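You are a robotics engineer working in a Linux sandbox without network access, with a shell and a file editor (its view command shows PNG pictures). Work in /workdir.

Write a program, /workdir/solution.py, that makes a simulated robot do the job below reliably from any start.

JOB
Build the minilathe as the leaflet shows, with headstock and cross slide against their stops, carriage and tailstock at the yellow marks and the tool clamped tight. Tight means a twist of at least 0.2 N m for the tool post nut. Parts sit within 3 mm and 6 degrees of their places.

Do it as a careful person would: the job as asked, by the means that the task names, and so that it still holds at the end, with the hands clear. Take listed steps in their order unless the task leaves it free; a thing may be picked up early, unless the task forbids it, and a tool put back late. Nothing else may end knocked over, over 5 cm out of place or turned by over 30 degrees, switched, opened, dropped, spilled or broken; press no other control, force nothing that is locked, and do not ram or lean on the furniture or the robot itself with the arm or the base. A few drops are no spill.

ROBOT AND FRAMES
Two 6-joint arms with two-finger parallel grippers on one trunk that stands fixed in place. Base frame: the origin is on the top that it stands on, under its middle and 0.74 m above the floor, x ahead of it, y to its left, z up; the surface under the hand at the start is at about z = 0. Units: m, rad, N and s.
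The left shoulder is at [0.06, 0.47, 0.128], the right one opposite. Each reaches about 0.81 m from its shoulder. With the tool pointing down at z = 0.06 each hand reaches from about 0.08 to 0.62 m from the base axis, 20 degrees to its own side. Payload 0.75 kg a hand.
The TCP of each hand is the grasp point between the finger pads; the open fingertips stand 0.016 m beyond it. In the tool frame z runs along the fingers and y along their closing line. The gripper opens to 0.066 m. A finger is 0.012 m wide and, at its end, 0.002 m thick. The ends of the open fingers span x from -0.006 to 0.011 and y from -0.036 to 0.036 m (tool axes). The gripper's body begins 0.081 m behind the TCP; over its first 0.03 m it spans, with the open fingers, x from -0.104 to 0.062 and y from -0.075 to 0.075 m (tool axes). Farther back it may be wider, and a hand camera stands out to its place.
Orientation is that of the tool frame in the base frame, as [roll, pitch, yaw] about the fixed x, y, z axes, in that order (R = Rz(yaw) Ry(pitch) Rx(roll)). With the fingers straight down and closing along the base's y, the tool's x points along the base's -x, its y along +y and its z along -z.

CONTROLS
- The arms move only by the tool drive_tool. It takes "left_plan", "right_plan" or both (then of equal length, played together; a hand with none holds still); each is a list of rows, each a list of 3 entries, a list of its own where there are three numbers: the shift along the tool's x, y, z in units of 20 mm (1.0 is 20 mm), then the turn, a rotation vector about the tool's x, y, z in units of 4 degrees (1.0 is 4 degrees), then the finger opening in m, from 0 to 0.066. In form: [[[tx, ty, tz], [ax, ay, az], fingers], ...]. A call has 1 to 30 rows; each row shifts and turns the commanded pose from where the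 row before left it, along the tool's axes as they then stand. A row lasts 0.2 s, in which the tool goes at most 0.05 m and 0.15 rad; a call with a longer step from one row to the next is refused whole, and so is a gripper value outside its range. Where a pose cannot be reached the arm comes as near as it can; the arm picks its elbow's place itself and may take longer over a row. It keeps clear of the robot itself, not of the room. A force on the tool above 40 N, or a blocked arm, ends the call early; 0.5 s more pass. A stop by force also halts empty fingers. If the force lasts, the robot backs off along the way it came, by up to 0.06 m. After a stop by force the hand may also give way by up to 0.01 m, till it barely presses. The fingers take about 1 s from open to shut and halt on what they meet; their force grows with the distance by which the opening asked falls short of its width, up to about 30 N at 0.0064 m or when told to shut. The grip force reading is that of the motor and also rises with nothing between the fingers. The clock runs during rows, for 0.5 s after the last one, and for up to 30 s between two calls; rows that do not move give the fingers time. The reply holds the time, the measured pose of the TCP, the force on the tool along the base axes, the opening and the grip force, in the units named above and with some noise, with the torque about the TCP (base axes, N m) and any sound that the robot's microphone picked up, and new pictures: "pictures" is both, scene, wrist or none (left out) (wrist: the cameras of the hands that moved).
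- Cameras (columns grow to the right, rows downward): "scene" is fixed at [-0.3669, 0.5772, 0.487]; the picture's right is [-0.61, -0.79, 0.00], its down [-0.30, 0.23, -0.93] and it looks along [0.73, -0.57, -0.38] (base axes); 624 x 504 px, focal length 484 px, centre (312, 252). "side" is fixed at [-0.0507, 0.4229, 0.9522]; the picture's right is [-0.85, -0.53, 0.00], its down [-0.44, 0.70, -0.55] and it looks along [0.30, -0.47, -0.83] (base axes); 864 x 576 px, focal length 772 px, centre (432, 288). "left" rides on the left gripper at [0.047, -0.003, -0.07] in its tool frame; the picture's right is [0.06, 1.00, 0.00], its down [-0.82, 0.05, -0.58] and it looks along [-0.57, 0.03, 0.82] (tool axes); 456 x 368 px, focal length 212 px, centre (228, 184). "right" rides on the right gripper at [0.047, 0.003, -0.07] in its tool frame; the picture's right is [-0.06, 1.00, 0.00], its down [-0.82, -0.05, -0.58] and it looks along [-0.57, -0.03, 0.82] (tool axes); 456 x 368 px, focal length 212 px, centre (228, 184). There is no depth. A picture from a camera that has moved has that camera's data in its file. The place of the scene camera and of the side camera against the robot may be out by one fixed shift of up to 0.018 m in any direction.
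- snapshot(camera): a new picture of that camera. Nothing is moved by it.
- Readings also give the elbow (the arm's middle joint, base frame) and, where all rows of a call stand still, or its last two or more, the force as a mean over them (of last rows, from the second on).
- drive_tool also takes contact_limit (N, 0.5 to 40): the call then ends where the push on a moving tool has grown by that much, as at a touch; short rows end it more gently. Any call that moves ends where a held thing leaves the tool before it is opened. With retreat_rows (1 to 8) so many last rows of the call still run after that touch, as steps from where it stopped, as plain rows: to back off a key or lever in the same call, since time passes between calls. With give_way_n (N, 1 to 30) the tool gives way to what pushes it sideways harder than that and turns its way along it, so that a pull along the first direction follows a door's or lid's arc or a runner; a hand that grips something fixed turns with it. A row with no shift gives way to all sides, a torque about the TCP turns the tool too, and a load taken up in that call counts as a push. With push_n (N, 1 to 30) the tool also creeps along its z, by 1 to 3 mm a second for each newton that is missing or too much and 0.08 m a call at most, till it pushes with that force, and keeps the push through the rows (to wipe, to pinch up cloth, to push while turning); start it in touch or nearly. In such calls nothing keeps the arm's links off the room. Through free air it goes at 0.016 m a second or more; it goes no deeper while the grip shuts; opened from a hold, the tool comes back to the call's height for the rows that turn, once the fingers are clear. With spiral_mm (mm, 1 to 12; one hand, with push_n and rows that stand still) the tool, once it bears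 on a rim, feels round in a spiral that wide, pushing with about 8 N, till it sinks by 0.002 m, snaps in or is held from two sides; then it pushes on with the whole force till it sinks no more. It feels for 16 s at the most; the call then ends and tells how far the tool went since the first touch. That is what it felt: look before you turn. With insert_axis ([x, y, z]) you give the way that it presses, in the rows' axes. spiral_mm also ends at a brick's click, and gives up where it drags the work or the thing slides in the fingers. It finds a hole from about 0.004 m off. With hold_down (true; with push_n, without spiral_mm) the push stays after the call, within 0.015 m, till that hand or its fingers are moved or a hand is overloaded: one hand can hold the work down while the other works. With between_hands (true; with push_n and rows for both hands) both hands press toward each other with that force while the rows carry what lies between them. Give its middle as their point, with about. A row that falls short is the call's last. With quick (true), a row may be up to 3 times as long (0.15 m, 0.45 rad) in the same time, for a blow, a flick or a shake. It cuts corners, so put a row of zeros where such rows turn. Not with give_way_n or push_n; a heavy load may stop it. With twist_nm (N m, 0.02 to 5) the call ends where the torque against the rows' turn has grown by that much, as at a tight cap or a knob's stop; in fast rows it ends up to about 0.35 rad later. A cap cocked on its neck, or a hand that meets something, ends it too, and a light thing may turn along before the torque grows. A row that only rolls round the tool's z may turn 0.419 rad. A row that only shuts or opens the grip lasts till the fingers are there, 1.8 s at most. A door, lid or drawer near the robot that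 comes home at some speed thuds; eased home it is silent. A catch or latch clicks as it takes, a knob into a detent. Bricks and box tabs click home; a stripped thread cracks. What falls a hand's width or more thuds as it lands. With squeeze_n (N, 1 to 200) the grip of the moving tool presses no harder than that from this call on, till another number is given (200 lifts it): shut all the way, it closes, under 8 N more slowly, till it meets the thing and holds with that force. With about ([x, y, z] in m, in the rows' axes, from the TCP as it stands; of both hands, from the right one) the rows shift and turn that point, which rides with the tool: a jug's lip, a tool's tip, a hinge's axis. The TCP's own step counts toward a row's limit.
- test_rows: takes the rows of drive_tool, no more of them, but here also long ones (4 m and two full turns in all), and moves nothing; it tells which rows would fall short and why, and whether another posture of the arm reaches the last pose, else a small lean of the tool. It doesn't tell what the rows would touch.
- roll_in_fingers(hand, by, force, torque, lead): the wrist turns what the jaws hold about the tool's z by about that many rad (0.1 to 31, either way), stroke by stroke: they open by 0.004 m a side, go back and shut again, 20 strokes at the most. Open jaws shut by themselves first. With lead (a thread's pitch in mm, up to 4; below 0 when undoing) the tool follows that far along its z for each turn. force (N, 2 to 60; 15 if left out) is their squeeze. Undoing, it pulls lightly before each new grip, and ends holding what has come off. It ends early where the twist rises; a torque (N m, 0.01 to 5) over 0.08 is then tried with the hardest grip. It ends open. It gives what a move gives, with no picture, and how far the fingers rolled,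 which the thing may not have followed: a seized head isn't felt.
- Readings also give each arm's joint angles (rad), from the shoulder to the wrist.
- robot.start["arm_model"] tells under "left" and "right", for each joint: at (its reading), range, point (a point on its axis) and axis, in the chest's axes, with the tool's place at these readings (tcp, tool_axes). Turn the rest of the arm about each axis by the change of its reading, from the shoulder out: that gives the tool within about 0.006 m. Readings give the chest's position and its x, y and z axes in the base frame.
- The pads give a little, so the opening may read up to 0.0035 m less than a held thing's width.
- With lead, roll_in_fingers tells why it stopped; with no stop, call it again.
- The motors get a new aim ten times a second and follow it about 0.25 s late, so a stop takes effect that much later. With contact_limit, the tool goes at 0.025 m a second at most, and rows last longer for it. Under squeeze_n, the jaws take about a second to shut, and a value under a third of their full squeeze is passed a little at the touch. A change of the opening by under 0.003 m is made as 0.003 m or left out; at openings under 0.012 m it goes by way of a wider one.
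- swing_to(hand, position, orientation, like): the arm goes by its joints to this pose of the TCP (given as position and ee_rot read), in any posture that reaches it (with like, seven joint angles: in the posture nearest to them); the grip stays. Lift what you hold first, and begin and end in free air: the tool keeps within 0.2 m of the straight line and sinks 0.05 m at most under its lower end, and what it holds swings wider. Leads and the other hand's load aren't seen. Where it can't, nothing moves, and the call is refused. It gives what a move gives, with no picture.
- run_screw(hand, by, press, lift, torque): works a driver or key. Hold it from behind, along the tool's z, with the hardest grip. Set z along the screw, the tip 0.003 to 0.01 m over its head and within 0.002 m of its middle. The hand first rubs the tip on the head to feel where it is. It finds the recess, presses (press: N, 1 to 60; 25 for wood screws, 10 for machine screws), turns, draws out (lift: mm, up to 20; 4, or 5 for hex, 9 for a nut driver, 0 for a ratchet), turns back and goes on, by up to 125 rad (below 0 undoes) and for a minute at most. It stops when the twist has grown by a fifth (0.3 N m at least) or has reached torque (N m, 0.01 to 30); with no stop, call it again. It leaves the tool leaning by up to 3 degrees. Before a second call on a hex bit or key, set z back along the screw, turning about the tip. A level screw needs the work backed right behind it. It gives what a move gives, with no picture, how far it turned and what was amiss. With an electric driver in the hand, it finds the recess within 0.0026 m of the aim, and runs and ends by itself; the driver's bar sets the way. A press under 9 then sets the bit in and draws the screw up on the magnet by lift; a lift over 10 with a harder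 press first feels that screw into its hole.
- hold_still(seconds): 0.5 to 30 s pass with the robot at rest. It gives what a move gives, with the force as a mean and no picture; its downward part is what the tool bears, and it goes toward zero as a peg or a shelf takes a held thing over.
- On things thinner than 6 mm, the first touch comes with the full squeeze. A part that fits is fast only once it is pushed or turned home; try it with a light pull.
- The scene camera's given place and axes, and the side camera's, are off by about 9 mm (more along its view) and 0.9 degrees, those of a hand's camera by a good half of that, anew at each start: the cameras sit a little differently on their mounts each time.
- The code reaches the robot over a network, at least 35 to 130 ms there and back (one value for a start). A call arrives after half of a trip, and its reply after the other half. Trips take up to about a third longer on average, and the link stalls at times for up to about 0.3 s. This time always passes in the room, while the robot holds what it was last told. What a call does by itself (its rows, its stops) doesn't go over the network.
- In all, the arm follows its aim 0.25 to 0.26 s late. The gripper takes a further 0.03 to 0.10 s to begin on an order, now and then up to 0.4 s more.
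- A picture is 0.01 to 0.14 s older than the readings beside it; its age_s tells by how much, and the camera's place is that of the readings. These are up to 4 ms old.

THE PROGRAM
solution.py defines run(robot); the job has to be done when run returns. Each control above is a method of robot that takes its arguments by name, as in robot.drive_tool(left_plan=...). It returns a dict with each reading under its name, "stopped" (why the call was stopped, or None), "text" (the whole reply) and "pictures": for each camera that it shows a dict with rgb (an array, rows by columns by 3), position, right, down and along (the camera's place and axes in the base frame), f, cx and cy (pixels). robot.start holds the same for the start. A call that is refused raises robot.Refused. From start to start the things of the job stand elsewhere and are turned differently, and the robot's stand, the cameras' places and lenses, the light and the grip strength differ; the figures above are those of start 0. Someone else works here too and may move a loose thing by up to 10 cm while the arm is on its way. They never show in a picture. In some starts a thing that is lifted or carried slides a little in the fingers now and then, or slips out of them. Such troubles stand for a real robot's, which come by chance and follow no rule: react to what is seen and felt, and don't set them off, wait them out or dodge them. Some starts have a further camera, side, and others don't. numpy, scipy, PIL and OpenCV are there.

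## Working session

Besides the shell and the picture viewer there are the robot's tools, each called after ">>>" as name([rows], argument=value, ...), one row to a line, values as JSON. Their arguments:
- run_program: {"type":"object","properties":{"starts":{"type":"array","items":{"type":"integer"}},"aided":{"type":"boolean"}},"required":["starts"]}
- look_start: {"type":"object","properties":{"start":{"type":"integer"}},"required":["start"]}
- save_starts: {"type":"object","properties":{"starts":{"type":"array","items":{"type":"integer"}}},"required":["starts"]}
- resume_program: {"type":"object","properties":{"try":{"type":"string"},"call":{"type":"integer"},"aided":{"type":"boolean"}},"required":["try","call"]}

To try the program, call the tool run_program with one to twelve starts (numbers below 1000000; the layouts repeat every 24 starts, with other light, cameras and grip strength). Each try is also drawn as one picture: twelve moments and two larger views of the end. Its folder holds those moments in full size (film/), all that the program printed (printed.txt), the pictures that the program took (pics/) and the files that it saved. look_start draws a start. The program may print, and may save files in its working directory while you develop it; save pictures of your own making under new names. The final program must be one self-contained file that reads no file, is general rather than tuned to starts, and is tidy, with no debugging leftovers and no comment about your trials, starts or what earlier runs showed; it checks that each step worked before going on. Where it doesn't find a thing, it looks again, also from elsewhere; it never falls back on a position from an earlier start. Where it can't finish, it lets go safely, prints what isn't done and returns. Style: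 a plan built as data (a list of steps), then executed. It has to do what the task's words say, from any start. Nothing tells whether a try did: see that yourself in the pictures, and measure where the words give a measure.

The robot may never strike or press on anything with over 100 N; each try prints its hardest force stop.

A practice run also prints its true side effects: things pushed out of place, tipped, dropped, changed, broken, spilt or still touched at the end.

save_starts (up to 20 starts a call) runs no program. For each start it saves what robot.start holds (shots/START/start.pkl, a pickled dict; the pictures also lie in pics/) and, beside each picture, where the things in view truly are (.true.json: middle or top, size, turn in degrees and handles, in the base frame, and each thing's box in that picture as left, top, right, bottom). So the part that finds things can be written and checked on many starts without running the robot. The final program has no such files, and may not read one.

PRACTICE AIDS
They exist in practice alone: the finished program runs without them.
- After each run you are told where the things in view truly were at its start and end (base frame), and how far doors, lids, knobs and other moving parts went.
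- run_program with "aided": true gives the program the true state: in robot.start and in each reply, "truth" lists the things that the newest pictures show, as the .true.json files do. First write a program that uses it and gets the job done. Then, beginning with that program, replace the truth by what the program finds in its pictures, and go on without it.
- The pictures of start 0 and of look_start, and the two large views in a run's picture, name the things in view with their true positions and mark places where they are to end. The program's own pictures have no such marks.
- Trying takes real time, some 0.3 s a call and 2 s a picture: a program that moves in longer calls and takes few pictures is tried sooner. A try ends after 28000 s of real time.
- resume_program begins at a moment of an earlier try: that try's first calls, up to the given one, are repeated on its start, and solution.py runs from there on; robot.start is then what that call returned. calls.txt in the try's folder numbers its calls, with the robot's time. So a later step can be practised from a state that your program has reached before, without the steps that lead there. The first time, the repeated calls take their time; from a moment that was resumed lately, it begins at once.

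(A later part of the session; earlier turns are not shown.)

```bash
cd /workdir && cat src/b_parts.py
```

```text
from src.a_geo import *  # dev


# ---------------------------------------------------------------- the kit, the room and the hand
# Each part has its origin on its underside, or on the face that leads onto its shaft.
# On the bed, x runs from the headstock to the open end and the yellow marks lie at negative y.

SIDES = (-1, 1)
SPINDLE_HEIGHT = 37.7


def pin(x, y, z, radius, height):
    return [rod("metal", "z", (z, z + height), radius, (x, y)),
            rod("metal", "z", (z + height, z + height + 2.5), (radius, 0.8), (x, y), edges=False)]


def bore(axis, face, radius, at=(0, 0)):
    return rod("hole", axis, (face - 0.05, face + 0.05), radius, at)


def tee_foot(axis, first, last):
    wide, narrow = (11, (-11.4, -5.3)), (8.3, (-11.4, -5.3))
    return [taper("metal", axis, (first + 3.5, last - 3.5), wide, wide),
            taper("metal", axis, (first, first + 3.5), narrow, wide), taper("metal", axis, (last - 3.5, last), wide, narrow),
            taper("metal", axis, (first + 2, last - 2), (5, (-5.3, 0)), (5, (-5.3, 0)), edges=False)]


def tee_slot(axis, along, half, bottom, top):
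    sections = [(half, (bottom, top - 12.5))]
    sections += [((side * inner, side * half), z) for side in SIDES
                 for inner, z in ((12, (top - 12.5, top - 4.3)), (5.6, (top - 4.3, top)))]
    return [taper("black", axis, along, section, section) for section in sections]


def housing(length, width, height, groove):
    return [box("black", length, width, (0, height)), box("hole", length - 0.1, width + 0.05, groove),
            *(box("metal", (side * length, side * (length + 2.6)), width, (0, height)) for side in SIDES)]


def disc_with_hub(radius, thickness, hub, hole):
    return Shape(rod("metal", "z", (hub, hub + thickness), radius), rod("metal", "z", (0, hub), 7.85),
                 bore("z", 0, hole), bore("z", hub + thickness, hole))


def tray(x, y, *blocks):
    """A board with blocks on it, each given by its middle, its half sizes and its top."""
    return Shape(box("wood", x, y, (0, 11.8)),
                 *(box("wood", (a - u, a + u), (b - v, b + v), (11.8, top), edges=False) for a, b, u, v, top in blocks))


SHAPES = {
    "bed": Shape(
        box("black", 155.7, 44.8, (2.3, 10)), *tee_slot("x", (-124.2, 135.9), 22.8, 10, 44),
        box("metal", (-127.7, -124.2), 22.8, (10, 51.8)), box("label", (-104, -39.9), (-39.4, -30.3), (10, 10.1)),
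        *(solid for side in SIDES for x, y in ((-136.8, 35.2), (144.3, 13.1)) for solid in pin(x, side * y, 10, 2.4, 7.5)),
        *(box("yellow", (x - 22, x + 22), y, z) for x in (6.1, 96.1)
          for y, z in (((-42, -29.8), (10, 10.1)), ((-22.9, -22.8), (29.7, 41))))),
    "headstock": Shape(
        *housing(22.2, 22.7, 55.5, (24.7, 30.5)), *tee_foot("x", -22.6, 22.6),
        rod("metal", "x", (24.8, 39.8), 5.9, (0, SPINDLE_HEIGHT)), rod("metal", "x", (-40.1, -24.8), 3.85, (0, SPINDLE_HEIGHT)),
        *pin(0, -12.1, 55.5, 2.6, 7.4), *pin(0, 12.1, 55.5, 2.6, 7.4)),
    "tailstock": Shape(
        *housing(19.2, 22.7, 55.5, (24.7, 30.5)), *tee_foot("x", -19.4, 19.4),
        rod("metal", "x", (21.8, 36.4), 2.85, (0, SPINDLE_HEIGHT)), bore("x", -21.8, 5.15, (0, SPINDLE_HEIGHT))),
    "motor": Shape(
        *housing(22.2, 21.8, 39.5, (16.6, 22.3)), rod("brass", "x", (-40.6, -30.5), 15.3, (0, 18.9)),
        box("label", 17.1, 10.1, (39.5, 39.6)), *(bore("z", 0, 3, (0, side * 12.1)) for side in SIDES)),
    "carriage": Shape(*tee_slot("y", (-39.7, 36.2), 21.85, 0, 15.7), box("metal", 21.85, (36.2, 39.7), (0, 21.7)),
                      *tee_foot("x", -21, 21)),
    "slide": Shape(
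        box("metal", 17.7, 49.7, (0, 9.7)), *tee_foot("y", -22, 49.5), rod("metal", "y", (-64.7, -49.7), 2.85, (0, 4.7)),
        *pin(0, -12, 9.7, 2.85, 27.3), *(box("metal", 17.7, (y - 1.2, y + 1.2), (9.7, 12.5)) for y in (-29, 5))),
    "guard": Shape(
        box("red", (-9.4, -7.4), 27.2, (0, 130.6)), box("red", (-9.4, 11), 27.2, (128.6, 130.6)),
        *(solid for side in SIDES for solid in (
            box("red", (-9.4, 11), (side * 25.2, side * 27.2), (0, 130.6)),
            box("red", 7.85, (side * 27.2, side * 42.5), (0, 7.7)), bore("z", 7.7, 3, (0, side * 35.1))))),
    "gear": disc_with_hub(22.3, 9.9, 4.7, 4.2),
    "wheel": disc_with_hub(17.6, 9.5, 5.8, 3.25),
    "chuck": Shape(rod("metal", "z", (0, 11.2), 23.8), rod("metal", "z", (11.2, 21.3), 23.85), bore("z", 0, 6.35),
                   rod("metal", "z", (21.3, 29), (19, 12), edges=False)),
    "centre": Shape(rod("metal", "z", (0, 28.9), 4.9), rod("metal", "z", (28.9, 41), 7.9), rod("metal", "z", (41, 53), (7.9, 0.4))),
    "post": Shape(*(box("blue", x, 14.9, (0, top)) for x, top in (
        ((-17.9, -14.6), 8.6), ((-14.6, -5.2), 3.7), ((-5.2, 7.3), 8.6), ((7.3, 17.9), 11.7))),
                  bore("z", 0, 3.2), bore("z", 8.6, 3.2)),
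    "tool": Shape(box("black", 3.8, (-26.9, 18.8), (0, 7.6)), taper("brass", "y", (18.8, 26.8), (3.8, (0, 7.6)), (1.6, (4, 7.6)))),
    "ring": Shape(rod("metal", "z", (0, 7.6), 15.9), bore("z", 0, 3.25), bore("z", 7.6, 3.25)),
    "nut": Shape(rod("black", "z", (4.6, 12.6), 12.7), rod("black", "z", (0, 4.6), 6.8), bore("z", 0, 2.9), bore("z", 12.6, 2.9)),
    "stop": Shape(box("red", 6.8, 22.8, (0, 41.6)), *(bore("z", 0, 3, (0, side * 13.1)) for side in SIDES)),
    "left tray": tray(120, 100, (-49, -45, 35, 4.5, 24), (-49, -79.5, 35, 4.5, 24)),
    "right tray": tray(120, 100, *((x, y, 4.5, 21, 24) for x, y in ((-56, 51), (-23, 51), (63, 50), (96, 50), (63, -54), (96, -54))),
                       (-83, -71, 2, 2, 22), (-57, -71, 2, 2, 22), (10, -66, 9, 4, 26), (10, -37, 4, 4, 19)),
    "back tray": tray(32, 125, *((x, 28, 2.7, 9.5, 18.5) for x in (-13, 13))),
    "leaflet": Shape(taper("paper", "z", (0, 287), ((0, 3), 216), ((128, 131), 216))),
    "room": Shape(box("wall", (-550, 0), (-10, 0), (0, 120)), box("wall", (0, 10), (0, 400), (0, 120)),
                  box("wall", (0, 10), (850, 1000), (0, 120)), box("table", (-550, 0), (0, 50), (-1, 0), edges=False),
                  box("table", (-50, 0), (0, 1000), (-1, 0), edges=False)),
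}
# What has to be kept clear of: the walls and the other kit from the room's corner, the robot's own feet and post.
ROOM = Shape(box("unknown", (-1100, 60), (-60, 0), (0, 900)), box("unknown", (0, 60), (0, 1700), (0, 900)),
             box("unknown", (-510, -270), (968, 1400), (0, 65)),
             taper("unknown", "z", (0, 300), ((-200, 0), (1020, 1500)), ((-70, 0), (1020, 1500))))
ARM_FOOT = Shape(rod("unknown", "z", (0, 22), 108), rod("unknown", "z", (22, 150), 62), box("unknown", (-200, -40), 60, (0, 70)))
TRUNK = Shape(rod("unknown", "z", (0, 125), 54), taper("unknown", "z", (125, 900), (30, 30), ((-290, -230), 30)))


def fingers(opening):
    """Both fingers in the tool's frame."""
    def across(side, inner, outer):
        return side * (opening / 2 + inner), side * (opening / 2 + outer)

    return [solid for side in SIDES for solid in (
        taper("finger", "z", (-53, 16), ((-23.6, 22.8), across(side, 5.45, 30.3)), ((-1.4, 8.3), across(side, 0, 2.15))),
        box("finger", (-23.6, 22.8), across(side, 5.45, 30.3), (-68, -53), edges=False))]
```

```bash
cd /workdir && cat src/c_vis.py src/d_arm.py
```

```text
from src.a_geo import *  # dev


# ---------------------------------------------------------------- fitting shapes to pictures

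class Picture:
    """A camera picture with the best estimate T of the camera's pose."""

    def __init__(self, data):
        self.rgb = np.ascontiguousarray(data["rgb"], np.uint8)
        self.f, self.centre = data["f"], np.array([data["cx"], data["cy"]]) - 0.5
        axes = np.linalg.svd(np.c_[data["right"], data["down"], data["along"]])
        self.T = pose(np.array(data["position"]) * 1000, axes[0] @ axes[2])
        self.usable = np.zeros(self.rgb.shape[:2], np.uint8)
        self.usable[3:-3, 3:-3] = 1

    def project(self, points):
        """Pixels and depths of points."""
        local = (points - self.T[:3, 3]) @ self.T[:3, :3]
        return local[..., :2] / np.maximum(local[..., 2:], 1) * self.f + self.centre, local[..., 2]

    def rays(self, pixels):
        flat = (pixels - self.centre) / self.f
        return unit(flat @ self.T[:3, :2].T + self.T[:3, 2])

    def shows(self, pixels):
        height, width = self.usable.shape
        column, row = np.clip(np.rint(pixels), 0, (width - 1, height - 1)).astype(int).T
        return self.usable[row, column].T > 0

    def may_show(self, thing):
        x, y, depth = (thing.middle - self.T[:3, 3]) @ self.T[:3, :3]
        half = self.centre / self.f
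        return bool(np.all(np.abs([x, y]) - half * depth < thing.shape.radius * np.hypot(1, half)))


@dataclass(eq=False)
class Thing:
    """A shape with its pose in the frame of whatever carries it."""
    name: str
    shape: Shape
    local: np.ndarray
    carrier: "Thing" = None

    @property
    def T(self):
        return self.carrier.T @ self.local if self.carrier else self.local

    @property
    def middle(self):
        return apply(self.T, self.shape.centre)


def cast(things, eye, rays):
    """Range, normal and material of what unit rays meet first: one of the things, or the table."""
    down = rays[:, 2] < -0.05
    reach = np.where(down, -eye[2] / np.minimum(rays[:, 2], -0.05), 1e4)
    normal, material = np.tile(Z, (len(rays), 1)), np.where(down, MATERIAL["table"], MATERIAL["unknown"])
    for thing in things:
        T = thing.T
        R, to_centre = T[:3, :3], apply(T, thing.shape.centre) - eye
        near = np.flatnonzero(to_centre @ to_centre - (rays @ to_centre) ** 2 < thing.shape.radius ** 2)
        if near.size:
            r, n, m = thing.shape.cast((eye - T[:3, 3]) @ R, rays[near] @ R)
            hit = r < reach[near]
            reach[near[hit]], normal[near[hit]], material[near[hit]] = r[hit], n[hit] @ R.T, m[hit]
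    return reach, normal, material


def colour_steps():
    """For each pair of materials, the direction in which the colour changes; zero where it may go either way."""
    colours = np.array([colour for colour, *_ in MATERIALS.values()], np.float32)
    step = colours[None] - colours[:, None]
    sure = norm(step) > 60
    for a, b in product(("metal", "unknown"), MATERIALS):
        if a == "unknown" or b not in ("black", "hole", "finger", "red", "blue"):
            sure[MATERIAL[a], MATERIAL[b]] = sure[MATERIAL[b], MATERIAL[a]] = False
    return unit(step) * sure[..., None]


COLOUR_STEPS = colour_steps()


class Edges:
    """The edges that a thing should show in a picture, and how edge-like the picture is across each of them."""

    STEP = 0.5

    def __init__(self, picture, thing, scene, search, spacing=3.0):
        self.picture, self.thing = picture, thing
        shape, eye = thing.shape, picture.T[:3, 3]
        facing = (shape.normals @ apply(inv(thing.T), eye) > shape.offsets)[shape.sides]
        index = np.flatnonzero(np.where(shape.outline_only, facing[:, 0] ^ facing[:, 1], facing.any(1)))
        points = apply(thing.T, shape.marks[index])
        pixels, depth = picture.project(points)
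        along = picture.project(points + shape.pieces[index] @ thing.T[:3, :3].T)[0] - pixels
        length = norm(along) * ((depth > 20) & picture.shows(pixels))
        keep = np.diff(np.floor(np.cumsum(length) / spacing), prepend=0) > 0
        index, points, pixels, along = index[keep], points[keep], pixels[keep], unit(along[keep])
        across = along[:, ::-1] * (-1, 1)

        rays = picture.rays(np.concatenate([pixels, pixels - 0.7 * across, pixels + 0.7 * across]))
        reach, normal, material = (np.stack(np.split(a, 3)) for a in cast(scene, eye, rays))
        hits = np.stack(np.split(rays, 3)) * reach[..., None]
        flush = ((normal[1] * normal[2]).sum(1) > 0.85) & (np.abs(((hits[1] - hits[2]) * normal[1]).sum(1)) < 0.6)
        keep = (reach[0] > norm(points - eye) - 0.7) & ~(flush & (material[1] == material[2]))
        keep &= picture.shows(pixels + 2 * across) & picture.shows(pixels - 2 * across)
        self.index, self.pixels, self.across = index[keep], pixels[keep], across[keep]
        self.step = COLOUR_STEPS[material[1], material[2]][keep]
        self.trust = np.where(self.step.any(1), 1.0, np.where((material[1] == material[2])[keep], 0.4, 0.7))
        self.offsets = np.arange(-search, search + 0.1, self.STEP)
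        self.strength = self.scan(along[keep]) if keep.any() else np.zeros((0, len(self.offsets)))

    def __len__(self):
        return len(self.index)

    def scan(self, along):
        """Between 0 and 1 at each offset across each edge: how much it looks like the expected edge."""
        offsets = np.arange(-3, len(self.offsets) + 3) * self.STEP + self.offsets[0]
        grid = self.pixels[:, None] + offsets[:, None] * self.across[:, None]
        colour = sum(cv2.remap(self.picture.rgb, (grid + side * along[:, None]).astype(np.float32), None,
                               cv2.INTER_LINEAR, borderMode=cv2.BORDER_REPLICATE) / np.float32(3) for side in (-1.3, 0, 1.3))
        change = (colour[:, 4:] + colour[:, 3:-1] - colour[:, 1:-3] - colour[:, :-4]) / 2
        size = np.where(self.step.any(1)[:, None], np.einsum("nkc,nc->nk", change, self.step), norm(change))
        before, here, after = size[:, :-2], size[:, 1:-1], size[:, 2:]
        peak = (here > before) & (here >= after) & (here > 0) & self.picture.shows(grid[:, 3:-3])
        self.places = self.offsets + self.STEP * np.clip((after - before) / np.maximum(4 * here - 2 * before - 2 * after, 1e-6), -0.5, 0.5)
        contrast = here / (8 + 0.1 * colour[:, 3:-3].mean(2))
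        return peak * contrast ** 2 / (1 + contrast ** 2)

    def now(self):
        """For the present poses: the points, their offsets across the edges, and the offsets' gradients."""
        picture = self.picture
        points = apply(self.thing.T, self.thing.shape.marks[self.index])
        pixels, depth = picture.project(points)
        slope = np.c_[self.across * picture.f, -((pixels - picture.centre) * self.across).sum(1)] / np.maximum(depth, 10)[:, None]
        return points, ((pixels - self.pixels) * self.across).sum(1), slope @ picture.T[:3, :3].T

    def match(self, offsets, width):
        """How far the likeliest edge lies from each offset, and how sure it is."""
        away = self.places - offsets[:, None]
        chance = self.strength * np.exp(-0.5 * (away / width) ** 2)
        total = chance.sum(1)
        return (chance * away).sum(1) / (total + 1e-9), self.trust * total / (total + 0.25)

    def equations(self, width):
        """Points on the edges, the gradients of their offsets, how far these are off, and their weights."""
        points, offsets, slopes = self.now()
        away, weights = self.match(offsets, width)
        return points, slopes, away, weights / (0.3 + width) ** 2 / np.hypot(1, weights.sum() / 50)

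    def support(self):
        """The share of the edges that the picture bears out at the present poses."""
        return self.match(self.now()[1], 0.7)[1].sum() / 0.8 / max(self.trust.sum(), 1e-9)


def gradients(T, points, slopes):
    """How offsets with these slopes at these points change as a frame shifts and turns along its own axes."""
    return np.c_[slopes @ T[:3, :3], np.cross(points - T[:3, 3], slopes) @ T[:3, :3]]


def stepped(T, step):
    """T shifted and turned along its own axes."""
    return T @ pose(step[..., :3], rot(step[..., 3:]))


def fit(thing, pictures, others, widths, spread=six(6, 12)):
    """Moves a loose thing onto its edges in several pictures. Returns the edges."""
    start, total = thing.local, np.zeros(6)
    for width in widths:
        found = [Edges(p, thing, others + [thing], np.ceil(2.5 * width + 1)) for p in pictures]
        found = [edges for edges in found if len(edges) > 3]
        for _ in range(2):
            H, b = np.diag(spread ** -2.0), -total / spread ** 2
            for edges in found:
                points, slopes, away, weights = edges.equations(width)
                J = gradients(thing.T, points, slopes)
                H, b = H + J.T * weights @ J, b + J.T @ (weights * away)
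            total += np.linalg.solve(H, b)
            thing.local = stepped(start, total)
    return found
from src.a_geo import *  # dev


# ---------------------------------------------------------------- one arm

UPPER_ARM, FOREARM, WRIST_TO_TCP = np.array([59.55, 0, 300]), 300.0, 200.0
# The part of each joint's range that is used: elbow up, and clear of the stretched elbow and wrist.
JOINT_LOW = np.array([-75, -75, 24, -135, 8, -173]) * DEG
JOINT_HIGH = np.array([75, 68, 165, 135, 124, 173]) * DEG
FLANGE = turn(Y, 90)[:3, :3]
OPEN = 66.0
FINGERTIP = np.array([3.0, 0, 16])
# How far an aim has to lead each joint to overcome its friction, and how far each joint gives per N mm.
DEAD_BAND = np.array([0.11, 0.58, 0.36, 0.08, 0.13, 0.09]) * DEG
SAG = np.array([0, 0.135, 0.18, 0.7, 0.5, 0]) * DEG
GIVE = DEG / np.array([1800, 4500, 4300, 440, 700, 200])
# Spread of an arm's errors: joint zeros, camera mount, place and lean of the foot, flex under its own weight.
CALIBRATION_SPREAD = np.r_[np.array([1, 0.4, 0.4, 2.5, 2.5, 2.5]) * DEG, six((0.4, 0.3, 0.7), 0.4), six((4, 4, 1.5), 0.3)[:5],
                           np.full(3, 0.15 * DEG)]


def euler(angles):
    roll, pitch, yaw = angles
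    return rot(Z * yaw) @ rot(Y * pitch) @ rot(X * roll)


class Arm:
    """Kinematics, calibration and present state of one arm. Joint angles are as the right arm counts them."""

    def __init__(self, name, start):
        self.name = name
        self.side = side = 1 if name == "left" else -1
        self.shoulder = (np.array(start["arm_model"][name]["point"][1]) + start["chest position"]) * 1000
        self.signs = np.array([-side, 1, 1, -side, 1, -side])
        along = unit(np.array([-0.573, 0.034 * side, 0.819]))
        right = unit(np.cross([-0.817, 0.049 * side, -0.574], along))
        self.mount = pose((47.3, -2.8 * side, -70), np.c_[right, np.cross(along, right), along])
        self.calibration = np.zeros(len(CALIBRATION_SPREAD))
        self.read(start)
        self.aim, self.trim, self.lead = self.q, np.zeros(6), np.zeros(6)
        self.fingers, self.load = OPEN, 0.0

    def frames(self, q):
        """Tool pose as the motors tell it, with a point on each joint's axis and the axes."""
        R = rot(q[..., None] * np.array([Z, Y, Y, X, Y, X]) - np.outer(np.arange(6) == 2, Y * np.pi / 2))
        for joint in range(1, 6):
            R[..., joint, :, :] = R[..., joint - 1, :, :] @ R[..., joint, :, :]
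        elbow = self.shoulder + R[..., 1, :, :] @ UPPER_ARM
        wrist = elbow + R[..., 2, :, 0] * FOREARM
        points = np.stack(np.broadcast_arrays(self.shoulder, self.shoulder, elbow, wrist, wrist, wrist), -2)
        axes = transposed(R)[..., np.arange(6), (2, 1, 1, 0, 1, 0), :]
        return pose(wrist + WRIST_TO_TCP * R[..., 5, :, 0], R[..., 5, :, :] @ FLANGE), points, axes

    def jacobian(self, q, about=(0, 0, 0)):
        """How a point given in the tool's frame shifts, and the tool turns, with each joint."""
        T, points, axes = self.frames(q)
        return transposed(np.concatenate([np.cross(axes, apply(T, about)[..., None, :] - points), axes], -1))

    def weight_torque(self, q):
        """Torque of the arm's own weight on each joint, N m."""
        T, points, axes = self.frames(q)
        shoulder, elbow, wrist = np.moveaxis(points[..., 1:4, :], -2, 0)
        centres = np.stack([0.3 * shoulder + 0.7 * elbow, (elbow + wrist) / 2, apply(T, (-10, 0, -110))], -2)
        levers = (centres[..., None, :, :] - points[..., None, :]) / 1000
        torques = 7.7 * (levers[..., 0] * axes[..., 1:2] - levers[..., 1] * axes[..., :1])
        return (torques * (np.arange(6)[:, None] <= (1, 2, 5))).sum(-1)

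    def errors(self, q, calibration):
        """What has to be added to the joint readings, and the pose that takes the told foot to the true one."""
        c, zero = calibration, 0 * calibration[..., :1]
        flex = np.concatenate([zero, zero, c[..., 17:], zero], -1) * self.weight_torque(q)
        return c[..., :6] + flex, nudge(pose(self.shoulder), np.concatenate([c[..., 12:17], zero], -1)) @ pose(-self.shoulder)

    def tool(self, q=None, calibration=None):
        """True pose of the tool."""
        q = self.q if q is None else q
        offsets, foot = self.errors(q, self.calibration if calibration is None else calibration)
        return foot @ self.frames(q + offsets)[0]

    def eye(self, calibration=None):
        """True pose of the hand camera in the tool's frame."""
        error = (self.calibration if calibration is None else calibration)[..., 6:12]
        return nudge(pose(FINGERTIP), error) @ pose(-FINGERTIP) @ self.mount

    def camera(self, q=None, calibration=None):
        return self.tool(q, calibration) @ self.eye(calibration)

    def solve(self, T, margin=0.0):
        """Joint readings at which the tool is truly at T; not a number where the arm can't get there."""
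        T = inv(self.errors(self.q, self.calibration)[1]) @ T
        x, y, z = np.moveaxis(T[..., :3, 3] - WRIST_TO_TCP * T[..., :3, 2] - self.shoulder, -1, 0)
        out, upper, kink = np.hypot(x, y), norm(UPPER_ARM), np.arctan2(UPPER_ARM[0], UPPER_ARM[2])
        reach, waist = np.clip(np.hypot(out, z), 20, upper + FOREARM - 0.1), np.arctan2(y, x)
        shoulder = np.arctan2(out, z) - kink - np.arccos((upper ** 2 + reach ** 2 - FOREARM ** 2) / (2 * upper * reach))
        elbow = np.pi + kink - np.arccos((upper ** 2 + FOREARM ** 2 - reach ** 2) / (2 * upper * FOREARM))
        forearm = rot(Z * waist[..., None]) @ rot(Y * (shoulder + elbow - np.pi / 2)[..., None])
        M = transposed(forearm) @ T[..., :3, :3] @ FLANGE.T
        q = np.stack([waist, shoulder, elbow, np.arctan2(M[..., 1, 0], -M[..., 2, 0]),
                      np.arccos(np.clip(M[..., 0, 0], -1, 1)), np.arctan2(M[..., 0, 1], M[..., 0, 2])], -1)
        q = q - self.errors(q, self.calibration)[0]
        return np.where(((q > JOINT_LOW + margin) & (q < JOINT_HIGH - margin)).all(-1)[..., None], q, np.nan)

    def read(self, reply):
        """Takes the readings of a reply; the fine position reading sharpens the coarse joint angles."""
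        name = self.name
        q = np.array(reply[name + "_joint angles"])[[0, 1, 3, 4, 5, 6]] * self.signs
        told = pose(np.array(reply[name + "_position"]) * 1000, euler(reply[name + "_ee_rot"]))
        weights = 1 / six(0.07, 0.06)
        J = self.jacobian(q) * weights[:, None]
        self.q = q + np.linalg.solve(J.T @ J + np.eye(6) / 0.0006 ** 2, J.T @ (gap(self.frames(q)[0], told) * weights))
        self.width = reply[name + "_gripper_width"] * 1000
        self.force = np.array(reply[name + "_force"])

    def aim_for(self, q, lead=0.0):
        """The aim that brings the joints to q; lead is, for each, the way that it moves there: 1, -1 or 0."""
        sag = SAG * self.weight_torque(q) - self.jacobian(q)[..., 2, :] * self.load * GIVE
        return q - sag - self.trim + DEAD_BAND * lead

    def rows(self, aims, pace=1.0):
        """Rows that lead the commanded pose through joint aims, and the aim that each row ends at."""
        path = [self.aim]
        for aim in aims:
            count = excess = 1
            while excess >= 1:
                count = int(np.ceil(count * excess))
                part = np.linspace(path[-1], aim, count + 1)
                poses = self.frames(part)[0]
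                steps = gap(poses[:-1], poses[1:])
                excess = max(norm(steps[:, :3]).max() / 42, norm(steps[:, 3:]).max() / 0.14) / pace
            path += list(part[1:])
        poses = self.frames(np.array(path))[0]
        steps = inv(poses[:-1]) @ poses[1:]
        return [[(s[:3, 3] / 20).tolist(), (rotvec(s) / (4 * DEG)).tolist(), self.fingers / 1000] for s in steps], path[1:]
```

```bash
cd /workdir && cat src/e_calib.py src/f_find.py
```

```text
from src.b_parts import *  # dev
from src.c_vis import *  # dev
from src.d_arm import *  # dev


# ---------------------------------------------------------------- calibration

class HandPicture(Picture):
    """A picture of a hand's camera, with the arm's readings at that moment."""

    def __init__(self, arm, data):
        super().__init__(data)
        self.arm, self.q, self.width = arm, arm.q, arm.width
        self.T = arm.camera()

    def mask_fingers(self, margin=3):
        camera, self.T = self.T, self.arm.eye()
        self.usable[3:-3, 3:-3] = 1
        for solid in fingers(self.width):
            hull = cv2.convexHull(np.clip(self.project(solid.corners)[0], -3000, 3000).astype(np.int32))
            cv2.fillConvexPoly(self.usable, hull, 0)
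            cv2.polylines(self.usable, [hull], True, 0, 2 * margin + 1)
        self.T = camera


def find_mount(arm, pictures):
    """Places a camera on its hand by the outline of the fingers, which stays dark in all its pictures."""
    view = copy(pictures[-1])
    view.rgb = np.percentile([p.rgb for p in pictures], 75, axis=0).astype(np.uint8)
    hand = Thing("hand", Shape(*fingers(view.width)), arm.tool(view.q))
    for width in (10, 10, 7, 5, 3, 2, 1, 1):
        view.T = arm.camera(view.q)
        edges = Edges(view, hand, [hand], 3 * width)
        _, offsets, slopes = edges.now()
        away, weight = edges.match(offsets, width)
        J, weight = -slopes @ hand.T[:3, :3], weight * edges.step.any(1)
        arm.mount = moved(arm.mount, np.linalg.solve(J.T * weight @ J + 0.1 * np.eye(3), J.T @ (weight * away)))


def feature_matches(pictures):
    """Pairs of picture numbers and pairs of camera rays that seem to show the same spot."""
    sift, matcher = cv2.SIFT_create(600, contrastThreshold=0.015), cv2.BFMatcher()
    features = []
    for picture in pictures:
        grey = np.sqrt(picture.rgb.mean(2) / 255)
        keys, looks = sift.detectAndCompute((255 * grey).astype(np.uint8), picture.usable)
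        if len(keys) > 1:
            flat = (np.array([key.pt for key in keys]) - 0.25 - picture.centre) / picture.f
            features.append((pictures.index(picture), unit(np.c_[flat, np.ones(len(keys))]), np.sqrt(looks)))
    pairs, rays = [], []
    for (i, rays_i, looks_i), (j, rays_j, looks_j) in combinations(features, 2):
        for best, second in matcher.knnMatch(looks_i, looks_j, 2):
            if best.distance < 0.78 * second.distance:
                pairs.append((i, j))
                rays.append((rays_i[best.queryIdx], rays_j[best.trainIdx]))
    return np.array(pairs), np.array(rays)


def calibrate(arms, pictures):
    """Finds the arms' errors that make the rays of matching features meet. Returns the spots where they do."""
    for arm in arms:
        find_mount(arm, [p for p in pictures if p.arm is arm])
    for picture in pictures:
        picture.mask_fingers()
    pairs, rays = feature_matches(pictures)
    spread = np.tile(CALIBRATION_SPREAD, len(arms))

    def meet(scaled):
        """By what angle the rays miss each other, how far along them they come nearest, and where."""
        calibrations = dict(zip(arms, np.split(scaled * spread, len(arms), -1)))
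        cameras = np.stack([p.arm.camera(p.q, calibrations[p.arm]) for p in pictures], -3)[..., pairs, :, :]
        a, b = np.moveaxis(np.einsum("...ij,...j", cameras[..., :3, :3], rays), -2, 0)
        start = cameras[..., 0, :3, 3]
        base = cameras[..., 1, :3, 3] - start
        normal, off_a, off_b = np.cross(a, b), np.cross(base, a), np.cross(base, b)
        miss = (normal * base).sum(-1) / np.hypot(norm(off_a), norm(off_b))
        ranges = np.stack([(off * normal).sum(-1) for off in (off_b, off_a)], -1) / ((normal ** 2).sum(-1)[..., None] + 1e-9)
        return miss, ranges, start + a * ranges[..., :1]

    scaled = np.zeros(len(spread))
    miss, ranges, spots = meet(scaled)
    keep = (np.abs(miss) < 7 * DEG) & (ranges > 130).all(1) & (ranges < 1200).all(1) & (spots[:, 2] > -120)
    pairs, rays = pairs[keep], rays[keep]
    for width in np.geomspace(2, 0.08, 10) * DEG:
        miss = meet(scaled + np.r_[[0 * spread], 1e-3 * np.eye(len(spread))])[0]
        J, miss = (miss[1:] - miss[0]).T / 1e-3, miss[0]
        step = 0 * scaled
        for _ in range(4):
            weight = 0.3 / width ** 2 / (1 + ((miss + J @ step) / (2 * width)) ** 2) ** 2
            step = -np.linalg.solve(J.T * weight @ J + np.eye(len(spread)), J.T @ (weight * miss) + scaled)
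        scaled = scaled + step
    for arm, calibration in zip(arms, np.split(scaled * spread, len(arms))):
        arm.calibration = calibration
    for picture in pictures:
        picture.T = picture.arm.camera(picture.q)
    miss, ranges, spots = meet(scaled)
    return spots[(np.abs(miss) < 0.2 * DEG) & (ranges > 130).all(1) & (ranges < 700).all(1)]
from src.e_calib import *  # dev


# ---------------------------------------------------------------- finding shapes by their colours

LOOK_LOW, LOOK_STEP, LOOK_LEVELS = np.array([-3.2, -4, -4.4]), 0.16, (29, 56, 52)
OUTSIDE = len(MATERIALS)
RANDOM = np.random.default_rng(0)


def look_table():
    """Log likelihood of each kind of pixel under each material, and lastly under the best of the parts' materials."""
    looks = np.moveaxis(np.indices(LOOK_LEVELS), 0, -1).reshape(-1, 3) * LOOK_STEP + LOOK_LOW
    rows = [np.add.outer(np.log([1 - busy, busy]),
                         -np.log(spread).sum() - 3 * np.log1p((((looks - mean) / spread) ** 2).sum(1) / 3)).ravel()
            for _, mean, spread, busy in MATERIALS.values()]
    return np.maximum(np.array(rows + [np.max(rows[MATERIAL["metal"]:], 0)], np.float32), -4)


LOOKS = look_table()


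def table_colour(pictures):
    """The commonest tint in the pictures, which is the table's."""
    pixels = np.concatenate([p.rgb[p.usable > 0][::7] for p in pictures]) + 1.0
    tints = np.log(pixels[:, ::2] / pixels[:, 1:2])
    tint = np.median(tints, 0)
    for _ in range(5):
        near = norm(tints - tint) < 0.06
        tint = tints[near].mean(0)
    return np.median(pixels[near], 0).astype(np.float32)


def pixel_kinds(picture):
    """For each pixel, its column in LOOKS."""
    light = np.log(cv2.GaussianBlur(picture.rgb / picture.arm.white, (0, 0), 0.65) + 0.04)
    red, green, blue = cv2.split(light)
    grey = (red + green + blue) / 3
    looks = (grey, np.arcsinh(10 * (red - green)), np.arcsinh(10 * (blue - green)))
    levels = [np.rint((look - low) / LOOK_STEP).astype(np.int32) for look, low in zip(looks, LOOK_LOW)]
    soft = cv2.GaussianBlur(light, (0, 0), 0.5)
    slope = np.sqrt((cv2.Sobel(soft, -1, 1, 0) ** 2 + cv2.Sobel(soft, -1, 0, 1) ** 2).mean(2)) / 8
    smooth = slope < 0.016 + 0.004 * np.exp(-grey)
    _, areas, stats, _ = cv2.connectedComponentsWithStats(smooth.astype(np.uint8), connectivity=4)
    large = (stats[:, 4] > (55 * picture.f / picture.T[2, 3]) ** 2)[areas] & smooth
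    busy = cv2.dilate(large.astype(np.uint8), np.ones((3, 3))) == 0
    return np.ravel_multi_index([busy, *levels], (2, *LOOK_LEVELS), mode="clip").astype(np.int32)


def even_points(count):
    """Points in the unit square of which any first few are evenly spread."""
    return (0.5 + np.outer(np.arange(count), (0.7548776662, 0.5698402910))) % 1


def sphere_points(count):
    height, angle = 1 - (2 * np.arange(count) + 1) / count, np.arange(count) * 2.399963
    return np.c_[np.sqrt(1 - height ** 2)[:, None] * np.c_[np.cos(angle), np.sin(angle)], height]


VIEWS = sphere_points(120)


@cache
def templates(shape, count=256):
    """For each of VIEWS: points spread over what is seen of a shape and round it, their materials, and their area."""
    rim, distance = np.clip(0.3 * shape.radius, 5, 16), 300 + 3 * shape.radius
    points, materials, areas = [], [], []
    for view in VIEWS:
        axes = np.linalg.svd(view[None])[2][1:]
        flat = (shape.corners - shape.centre) @ axes.T
        low, size = 1.1 * flat.min(0) - rim, 1.1 * np.ptp(flat, axis=0) + 2 * rim
        places = low + size * even_points(2 * count)
        eye, rays = shape.centre + distance * view, unit(places @ axes - distance * view)
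        reach, _, material = shape.cast(eye, rays)
        hit = np.isfinite(reach)
        if not hit.any():
            reach[0], hit[0] = distance, True
        apart, nearest = cKDTree(places[hit]).query(places)
        used = np.flatnonzero(hit | ((apart > 0.4 * rim) & (apart < 1.2 * rim)))
        chosen = np.resize(used, count)
        points.append(eye + rays[chosen] * reach[hit][nearest[chosen], None])
        materials.append(np.where(hit, material, OUTSIDE)[chosen])
        areas.append(size.prod() * len(used) / len(places))
    return np.array(points, np.float32), np.array(materials), np.array(areas)


class Search:
    """Looks in pictures for what the known things leave unexplained."""

    def __init__(self, pictures, known):
        self.pictures, self.known = pictures, []
        self.kinds = np.array([pixel_kinds(p) for p in pictures])
        self.explained = LOOKS[[MATERIAL["table"], MATERIAL["unknown"]]].max(0)[self.kinds]
        self.depth = np.array([p.usable * np.float32(1e4) for p in pictures])
        self.cameras = np.array([p.T for p in pictures])
        self.lenses = np.array([np.r_[np.c_[p.f * np.eye(2), p.centre + 0.5], [Z]] @ inv(p.T)[:3] for p in pictures])
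        for thing in known:
            self.explain(thing)

    def explain(self, thing):
        self.known.append(thing)
        for n, picture in enumerate(self.pictures):
            pixels, depth = picture.project(apply(thing.T, thing.shape.corners))
            limit = self.kinds.shape[:0:-1]
            (left, top), (right, bottom) = np.clip([pixels.min(0) - 3, pixels.max(0) + 4], 0, limit).astype(int) // 2 * 2
            if right == left or bottom == top or depth.max() < 0:
                continue
            window = np.s_[n, top:bottom, left:right]
            grid = np.dstack(np.meshgrid(np.arange(left, right, 2), np.arange(top, bottom, 2))) + 0.5
            rays, T = picture.rays(grid.reshape(-1, 2)), inv(thing.T)
            reach, _, material = thing.shape.cast(apply(T, picture.T[:3, 3]), rays @ T[:3, :3].T)
            depth, material = (a.reshape(grid.shape[:2]).repeat(2, 0).repeat(2, 1) for a in (reach * (rays @ picture.T[:3, 2]), material))
            front = depth < self.depth[window]
            self.depth[window][front], self.explained[window][front] = depth[front], -3
            for m in np.unique(material[front]):
                near = cv2.dilate((front & (material == m)).astype(np.uint8), np.ones((4, 4))) > 0
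                likelihood = 9 if m == MATERIAL["unknown"] else LOOKS[m][self.kinds[window][near]]
                self.explained[window][near] = np.maximum(self.explained[window][near], likelihood)

    def gains(self, view, image, materials):
        """By how much materials at points, given as homogeneous pixels, would explain a picture better; and if it shows them."""
        height, width = self.kinds.shape[1:]
        depth = np.maximum(image[..., 2], 1)
        at = (np.clip(image[..., 1] / depth, 0, height - 1).astype(np.int32) * width
              + np.clip(image[..., 0] / depth, 0, width - 1).astype(np.int32))
        shown = (depth < self.depth[view].take(at) + 8) & (depth > 20)
        gain = LOOKS.take(materials * LOOKS.shape[1] + self.kinds[view].take(at)) - self.explained[view].take(at)
        return np.clip(gain, -2.5, 2.5) * shown, shown

    def views_of(self, spot, count):
        """The numbers of the pictures that show a spot best."""
        around = np.c_[spot + 25 * VIEWS[::10], np.ones(12)]
        worth = [self.gains(n, around @ lens.T, 0)[1].mean() ** 2 / max(lens[2] @ np.r_[spot, 1], 1) for n, lens in enumerate(self.lenses)]
        return [n for n in np.argsort(worth)[::-1][:count] if worth[n] > 0]

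    def score(self, shape, poses, views, count=64):
        """How much better a shape at each of the poses would explain the pictures, in pixels."""
        points, materials, areas = templates(shape)
        total, centres = np.zeros(len(poses)), apply(poses, shape.centre)
        for view in views:
            toward = ((self.cameras[view, :3, 3] - centres)[:, None] @ poses[:, :3, :3])[:, 0]
            side = (toward @ VIEWS.T).argmax(1)
            lens = (self.lenses[view] @ poses).astype(np.float32)
            material = materials[side, :count]
            gain = self.gains(view, points[side, :count] @ transposed(lens[..., :3]) + lens[:, None, :, 3], material)[0]
            gain = np.where(material == OUTSIDE, -0.6 * np.maximum(gain, 0), gain)
            total += gain.mean(1) * areas[side] * (self.pictures[view].f / norm(toward)) ** 2
        return total

    def climb(self, shape, poses, views, spread, kept=8, rounds=12, brood=20):
        """Improves the best few different poses by trial and error. Returns them, best first, and their scores."""
        def rate(trials, count):
            lowest = (trials[:, 2, :3] @ shape.corners[::3].T).min(1) + trials[:, 2, 3]
            score = self.score(shape, trials, views, count)
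            return score - np.abs(score) * (np.maximum(-2 - lowest, 0) + np.maximum(lowest - 26, 0)) / 20

        poses = distinct(shape, poses[np.argsort(-rate(poses, 32))[:40 * kept]], kept) @ pose(shape.centre)
        weights = np.log(brood / 4 + 0.5) - np.log(np.arange(1, brood // 4 + 1))
        for size in np.geomspace(1, 0.15, rounds):
            steps = RANDOM.normal(size=(len(poses), brood // 2, 6)) * spread * size
            steps = np.concatenate([steps, -steps], 1)
            scores = rate(nudge(poses[:, None], steps).reshape(-1, 4, 4) @ pose(-shape.centre), 64).reshape(-1, brood)
            best = np.take_along_axis(steps, np.argsort(-scores)[:, :len(weights), None], 1)
            poses = nudge(poses, weights @ best / weights.sum())
        poses = poses @ pose(-shape.centre)
        scores = rate(poses, 256)
        return poses[np.argsort(-scores)], np.sort(scores)[::-1]

    def spots(self, low, high, count):
        """The places between two corners where the pictures agree that something unexplained lies."""
        grid = np.stack(np.meshgrid(np.arange(low[0], high[0], 5), np.arange(low[1], high[1], 5), (7, 19, 33), [1]), -1)[..., 0, :]
        total, seen = np.sum([self.gains(n, (grid @ lens.T).astype(np.float32), OUTSIDE) for n, lens in enumerate(self.lenses)], 0)
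        heat = cv2.GaussianBlur(total / (seen + 1.5), (0, 0), 1.0)
        top = heat.max(2)
        rows, columns = np.nonzero((top == cv2.dilate(top, np.ones((9, 9)))) & (top > 0.05))
        best = np.argsort(-top[rows, columns])[:count]
        rows, columns = rows[best], columns[best]
        return grid[rows, columns, heat[rows, columns].argmax(1), :3].astype(float)

    def polish(self, name, shape, T, views, widths=(2, 1.2, 0.8), spread=six(5, 10)):
        """A thing fitted to its edges from a pose, and the evidence for it."""
        thing = Thing(name, shape, T)
        near = [t for t in self.known if norm(t.middle - thing.middle) < t.shape.radius + shape.radius + 60]
        found = fit(thing, [self.pictures[n] for n in views], near, widths, spread)
        edges = sum(e.trust.sum() * (e.support() - 0.45) for e in found)
        return thing, self.score(shape, thing.T[None], views, 256)[0] / 10 + 3 * edges


def distinct(shape, poses, count, apart=0.35):
    """The first few poses that differ from one another."""
    probes = apply(poses, shape.centre + shape.radius * np.r_[np.eye(3), -np.eye(3)])
    chosen, free = [], np.ones(len(poses), bool)
    while free.any() and len(chosen) < count:
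        chosen.append(free.argmax())
        free &= norm(probes - probes[chosen[-1]]).mean(1) > apart * shape.radius
    return poses[chosen]


def level_poses(xs, ys, yaws):
    return np.array([shift(x, y) for x, y in product(xs, ys)])[:, None] @ turn(Z, yaws)


def find_fixture(search, name, xs, ys, yaw):
    """Finds something large that stands level, within ranges of place and turn."""
    shape, views = SHAPES[name], range(len(search.pictures))
    poses = level_poses(np.arange(*xs, 20), np.arange(*ys, 20), np.arange(-yaw, yaw + 1, min(yaw, 12))).reshape(-1, 4, 4)
    best = search.climb(shape, poses, views, six((10, 10, 0), (0, 0, min(yaw / 3, 5))), kept=3)[0][0]
    trials = [best, best @ turn(Z, 180)] if yaw == 180 else [best]
    return max((search.polish(name, shape, T, views, (5, 3, 1.5), six((10, 10, 0.01), (0.01, 0.01, 3))) for T in trials),
               key=lambda found: found[1])


SIDE_UP = [turn(X, degrees) for degrees in (0, 90, 180, 270)] + [turn(Y, 90), turn(Y, -90)]
BOX_TURNS = np.array([turn(Z, degrees) @ up for up in SIDE_UP for degrees in (0, 90, 180, 270)])


def resting_poses(shape, spot, ground, count):
    """Poses, on any of its sides and some of them propped up, in which a part might lie at a spot."""
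    poses = turn(Z, RANDOM.uniform(0, 90, count)) @ BOX_TURNS[np.arange(count) % 24]
    propped = RANDOM.random((count, 1)) < 0.4
    poses = pose(R=rot(RANDOM.normal(size=(count, 3)) * 14 * DEG * propped)) @ poses @ pose(-shape.centre)
    lowest = apply(poses, shape.corners[::3])[..., 2].min(1)
    aside = RANDOM.normal(size=(count, 2)) * (2 + shape.radius / 5) * RANDOM.random((count, 1)) * 1.5
    return moved(poses, np.c_[spot[:2] + aside, ground + RANDOM.uniform(-1, 8, count) - lowest])


def settle_on(search, name, poses, views, tried=2):
    """Of some rough poses of a part and their turned twins, the one that the pictures bear out best, with the evidence."""
    shape = SHAPES[name]
    spread = six(2 + shape.radius / 12, 12)
    poses, _ = search.climb(shape, poses, views, spread)
    twins = poses[0] @ pose(shape.centre) @ BOX_TURNS @ pose(-shape.centre)
    poses, scores = search.climb(shape, np.r_[poses, twins], views, spread * six(1, 0.5 / DEG), kept=12, rounds=8)
    poses = distinct(shape, poses[scores >= scores[0] - 0.25 * abs(scores[0])], tried)
    return max((search.polish(name, shape, T, views) for T in poses), key=lambda found: found[1])


def find_parts(search, names, low, high):
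    """Shares out the unexplained spots between two corners among the named parts. Returns those that were found."""
    spots = search.spots(low, high, 2 * len(names) + 10)
    views = [search.views_of(spot, 8) for spot in spots]
    grounds = [min(200 - cast(search.known, np.r_[spot[:2], 200], -Z[None])[0][0], 12) for spot in spots]
    places, found = [], {}
    for name in dict.fromkeys(names):
        shape = SHAPES[name]
        poses = [resting_poses(shape, spot, ground, 720) for spot, ground in zip(spots, grounds)]
        scores = np.array([search.score(shape, p[:360], v[:5], 32).max() for p, v in zip(poses, views)])
        for n in np.argsort(-scores)[:2 + 2 * names.count(name)]:
            if scores[n] > max(0.35 * scores.max(), 0):
                thing, evidence = settle_on(search, name, poses[n], views[n])
                place = next((k for k, middle in enumerate(places) if norm(middle - thing.middle) < 30), len(places))
                places += [thing.middle] * (place == len(places))
                if evidence > found.get((name, place), (None, 0))[1]:
                    found[name, place] = thing, evidence
    table = np.array([[found.get((name, place), (None, 0))[1] for place in range(len(places))] for name in names])
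    DEBUG.update(table=table, places=places, spots=spots)  # dev
    return [found[names[row], place] for row, place in zip(*linear_sum_assignment(table, maximize=True)) if table[row, place] > 0]


DEBUG = {}  # dev
```

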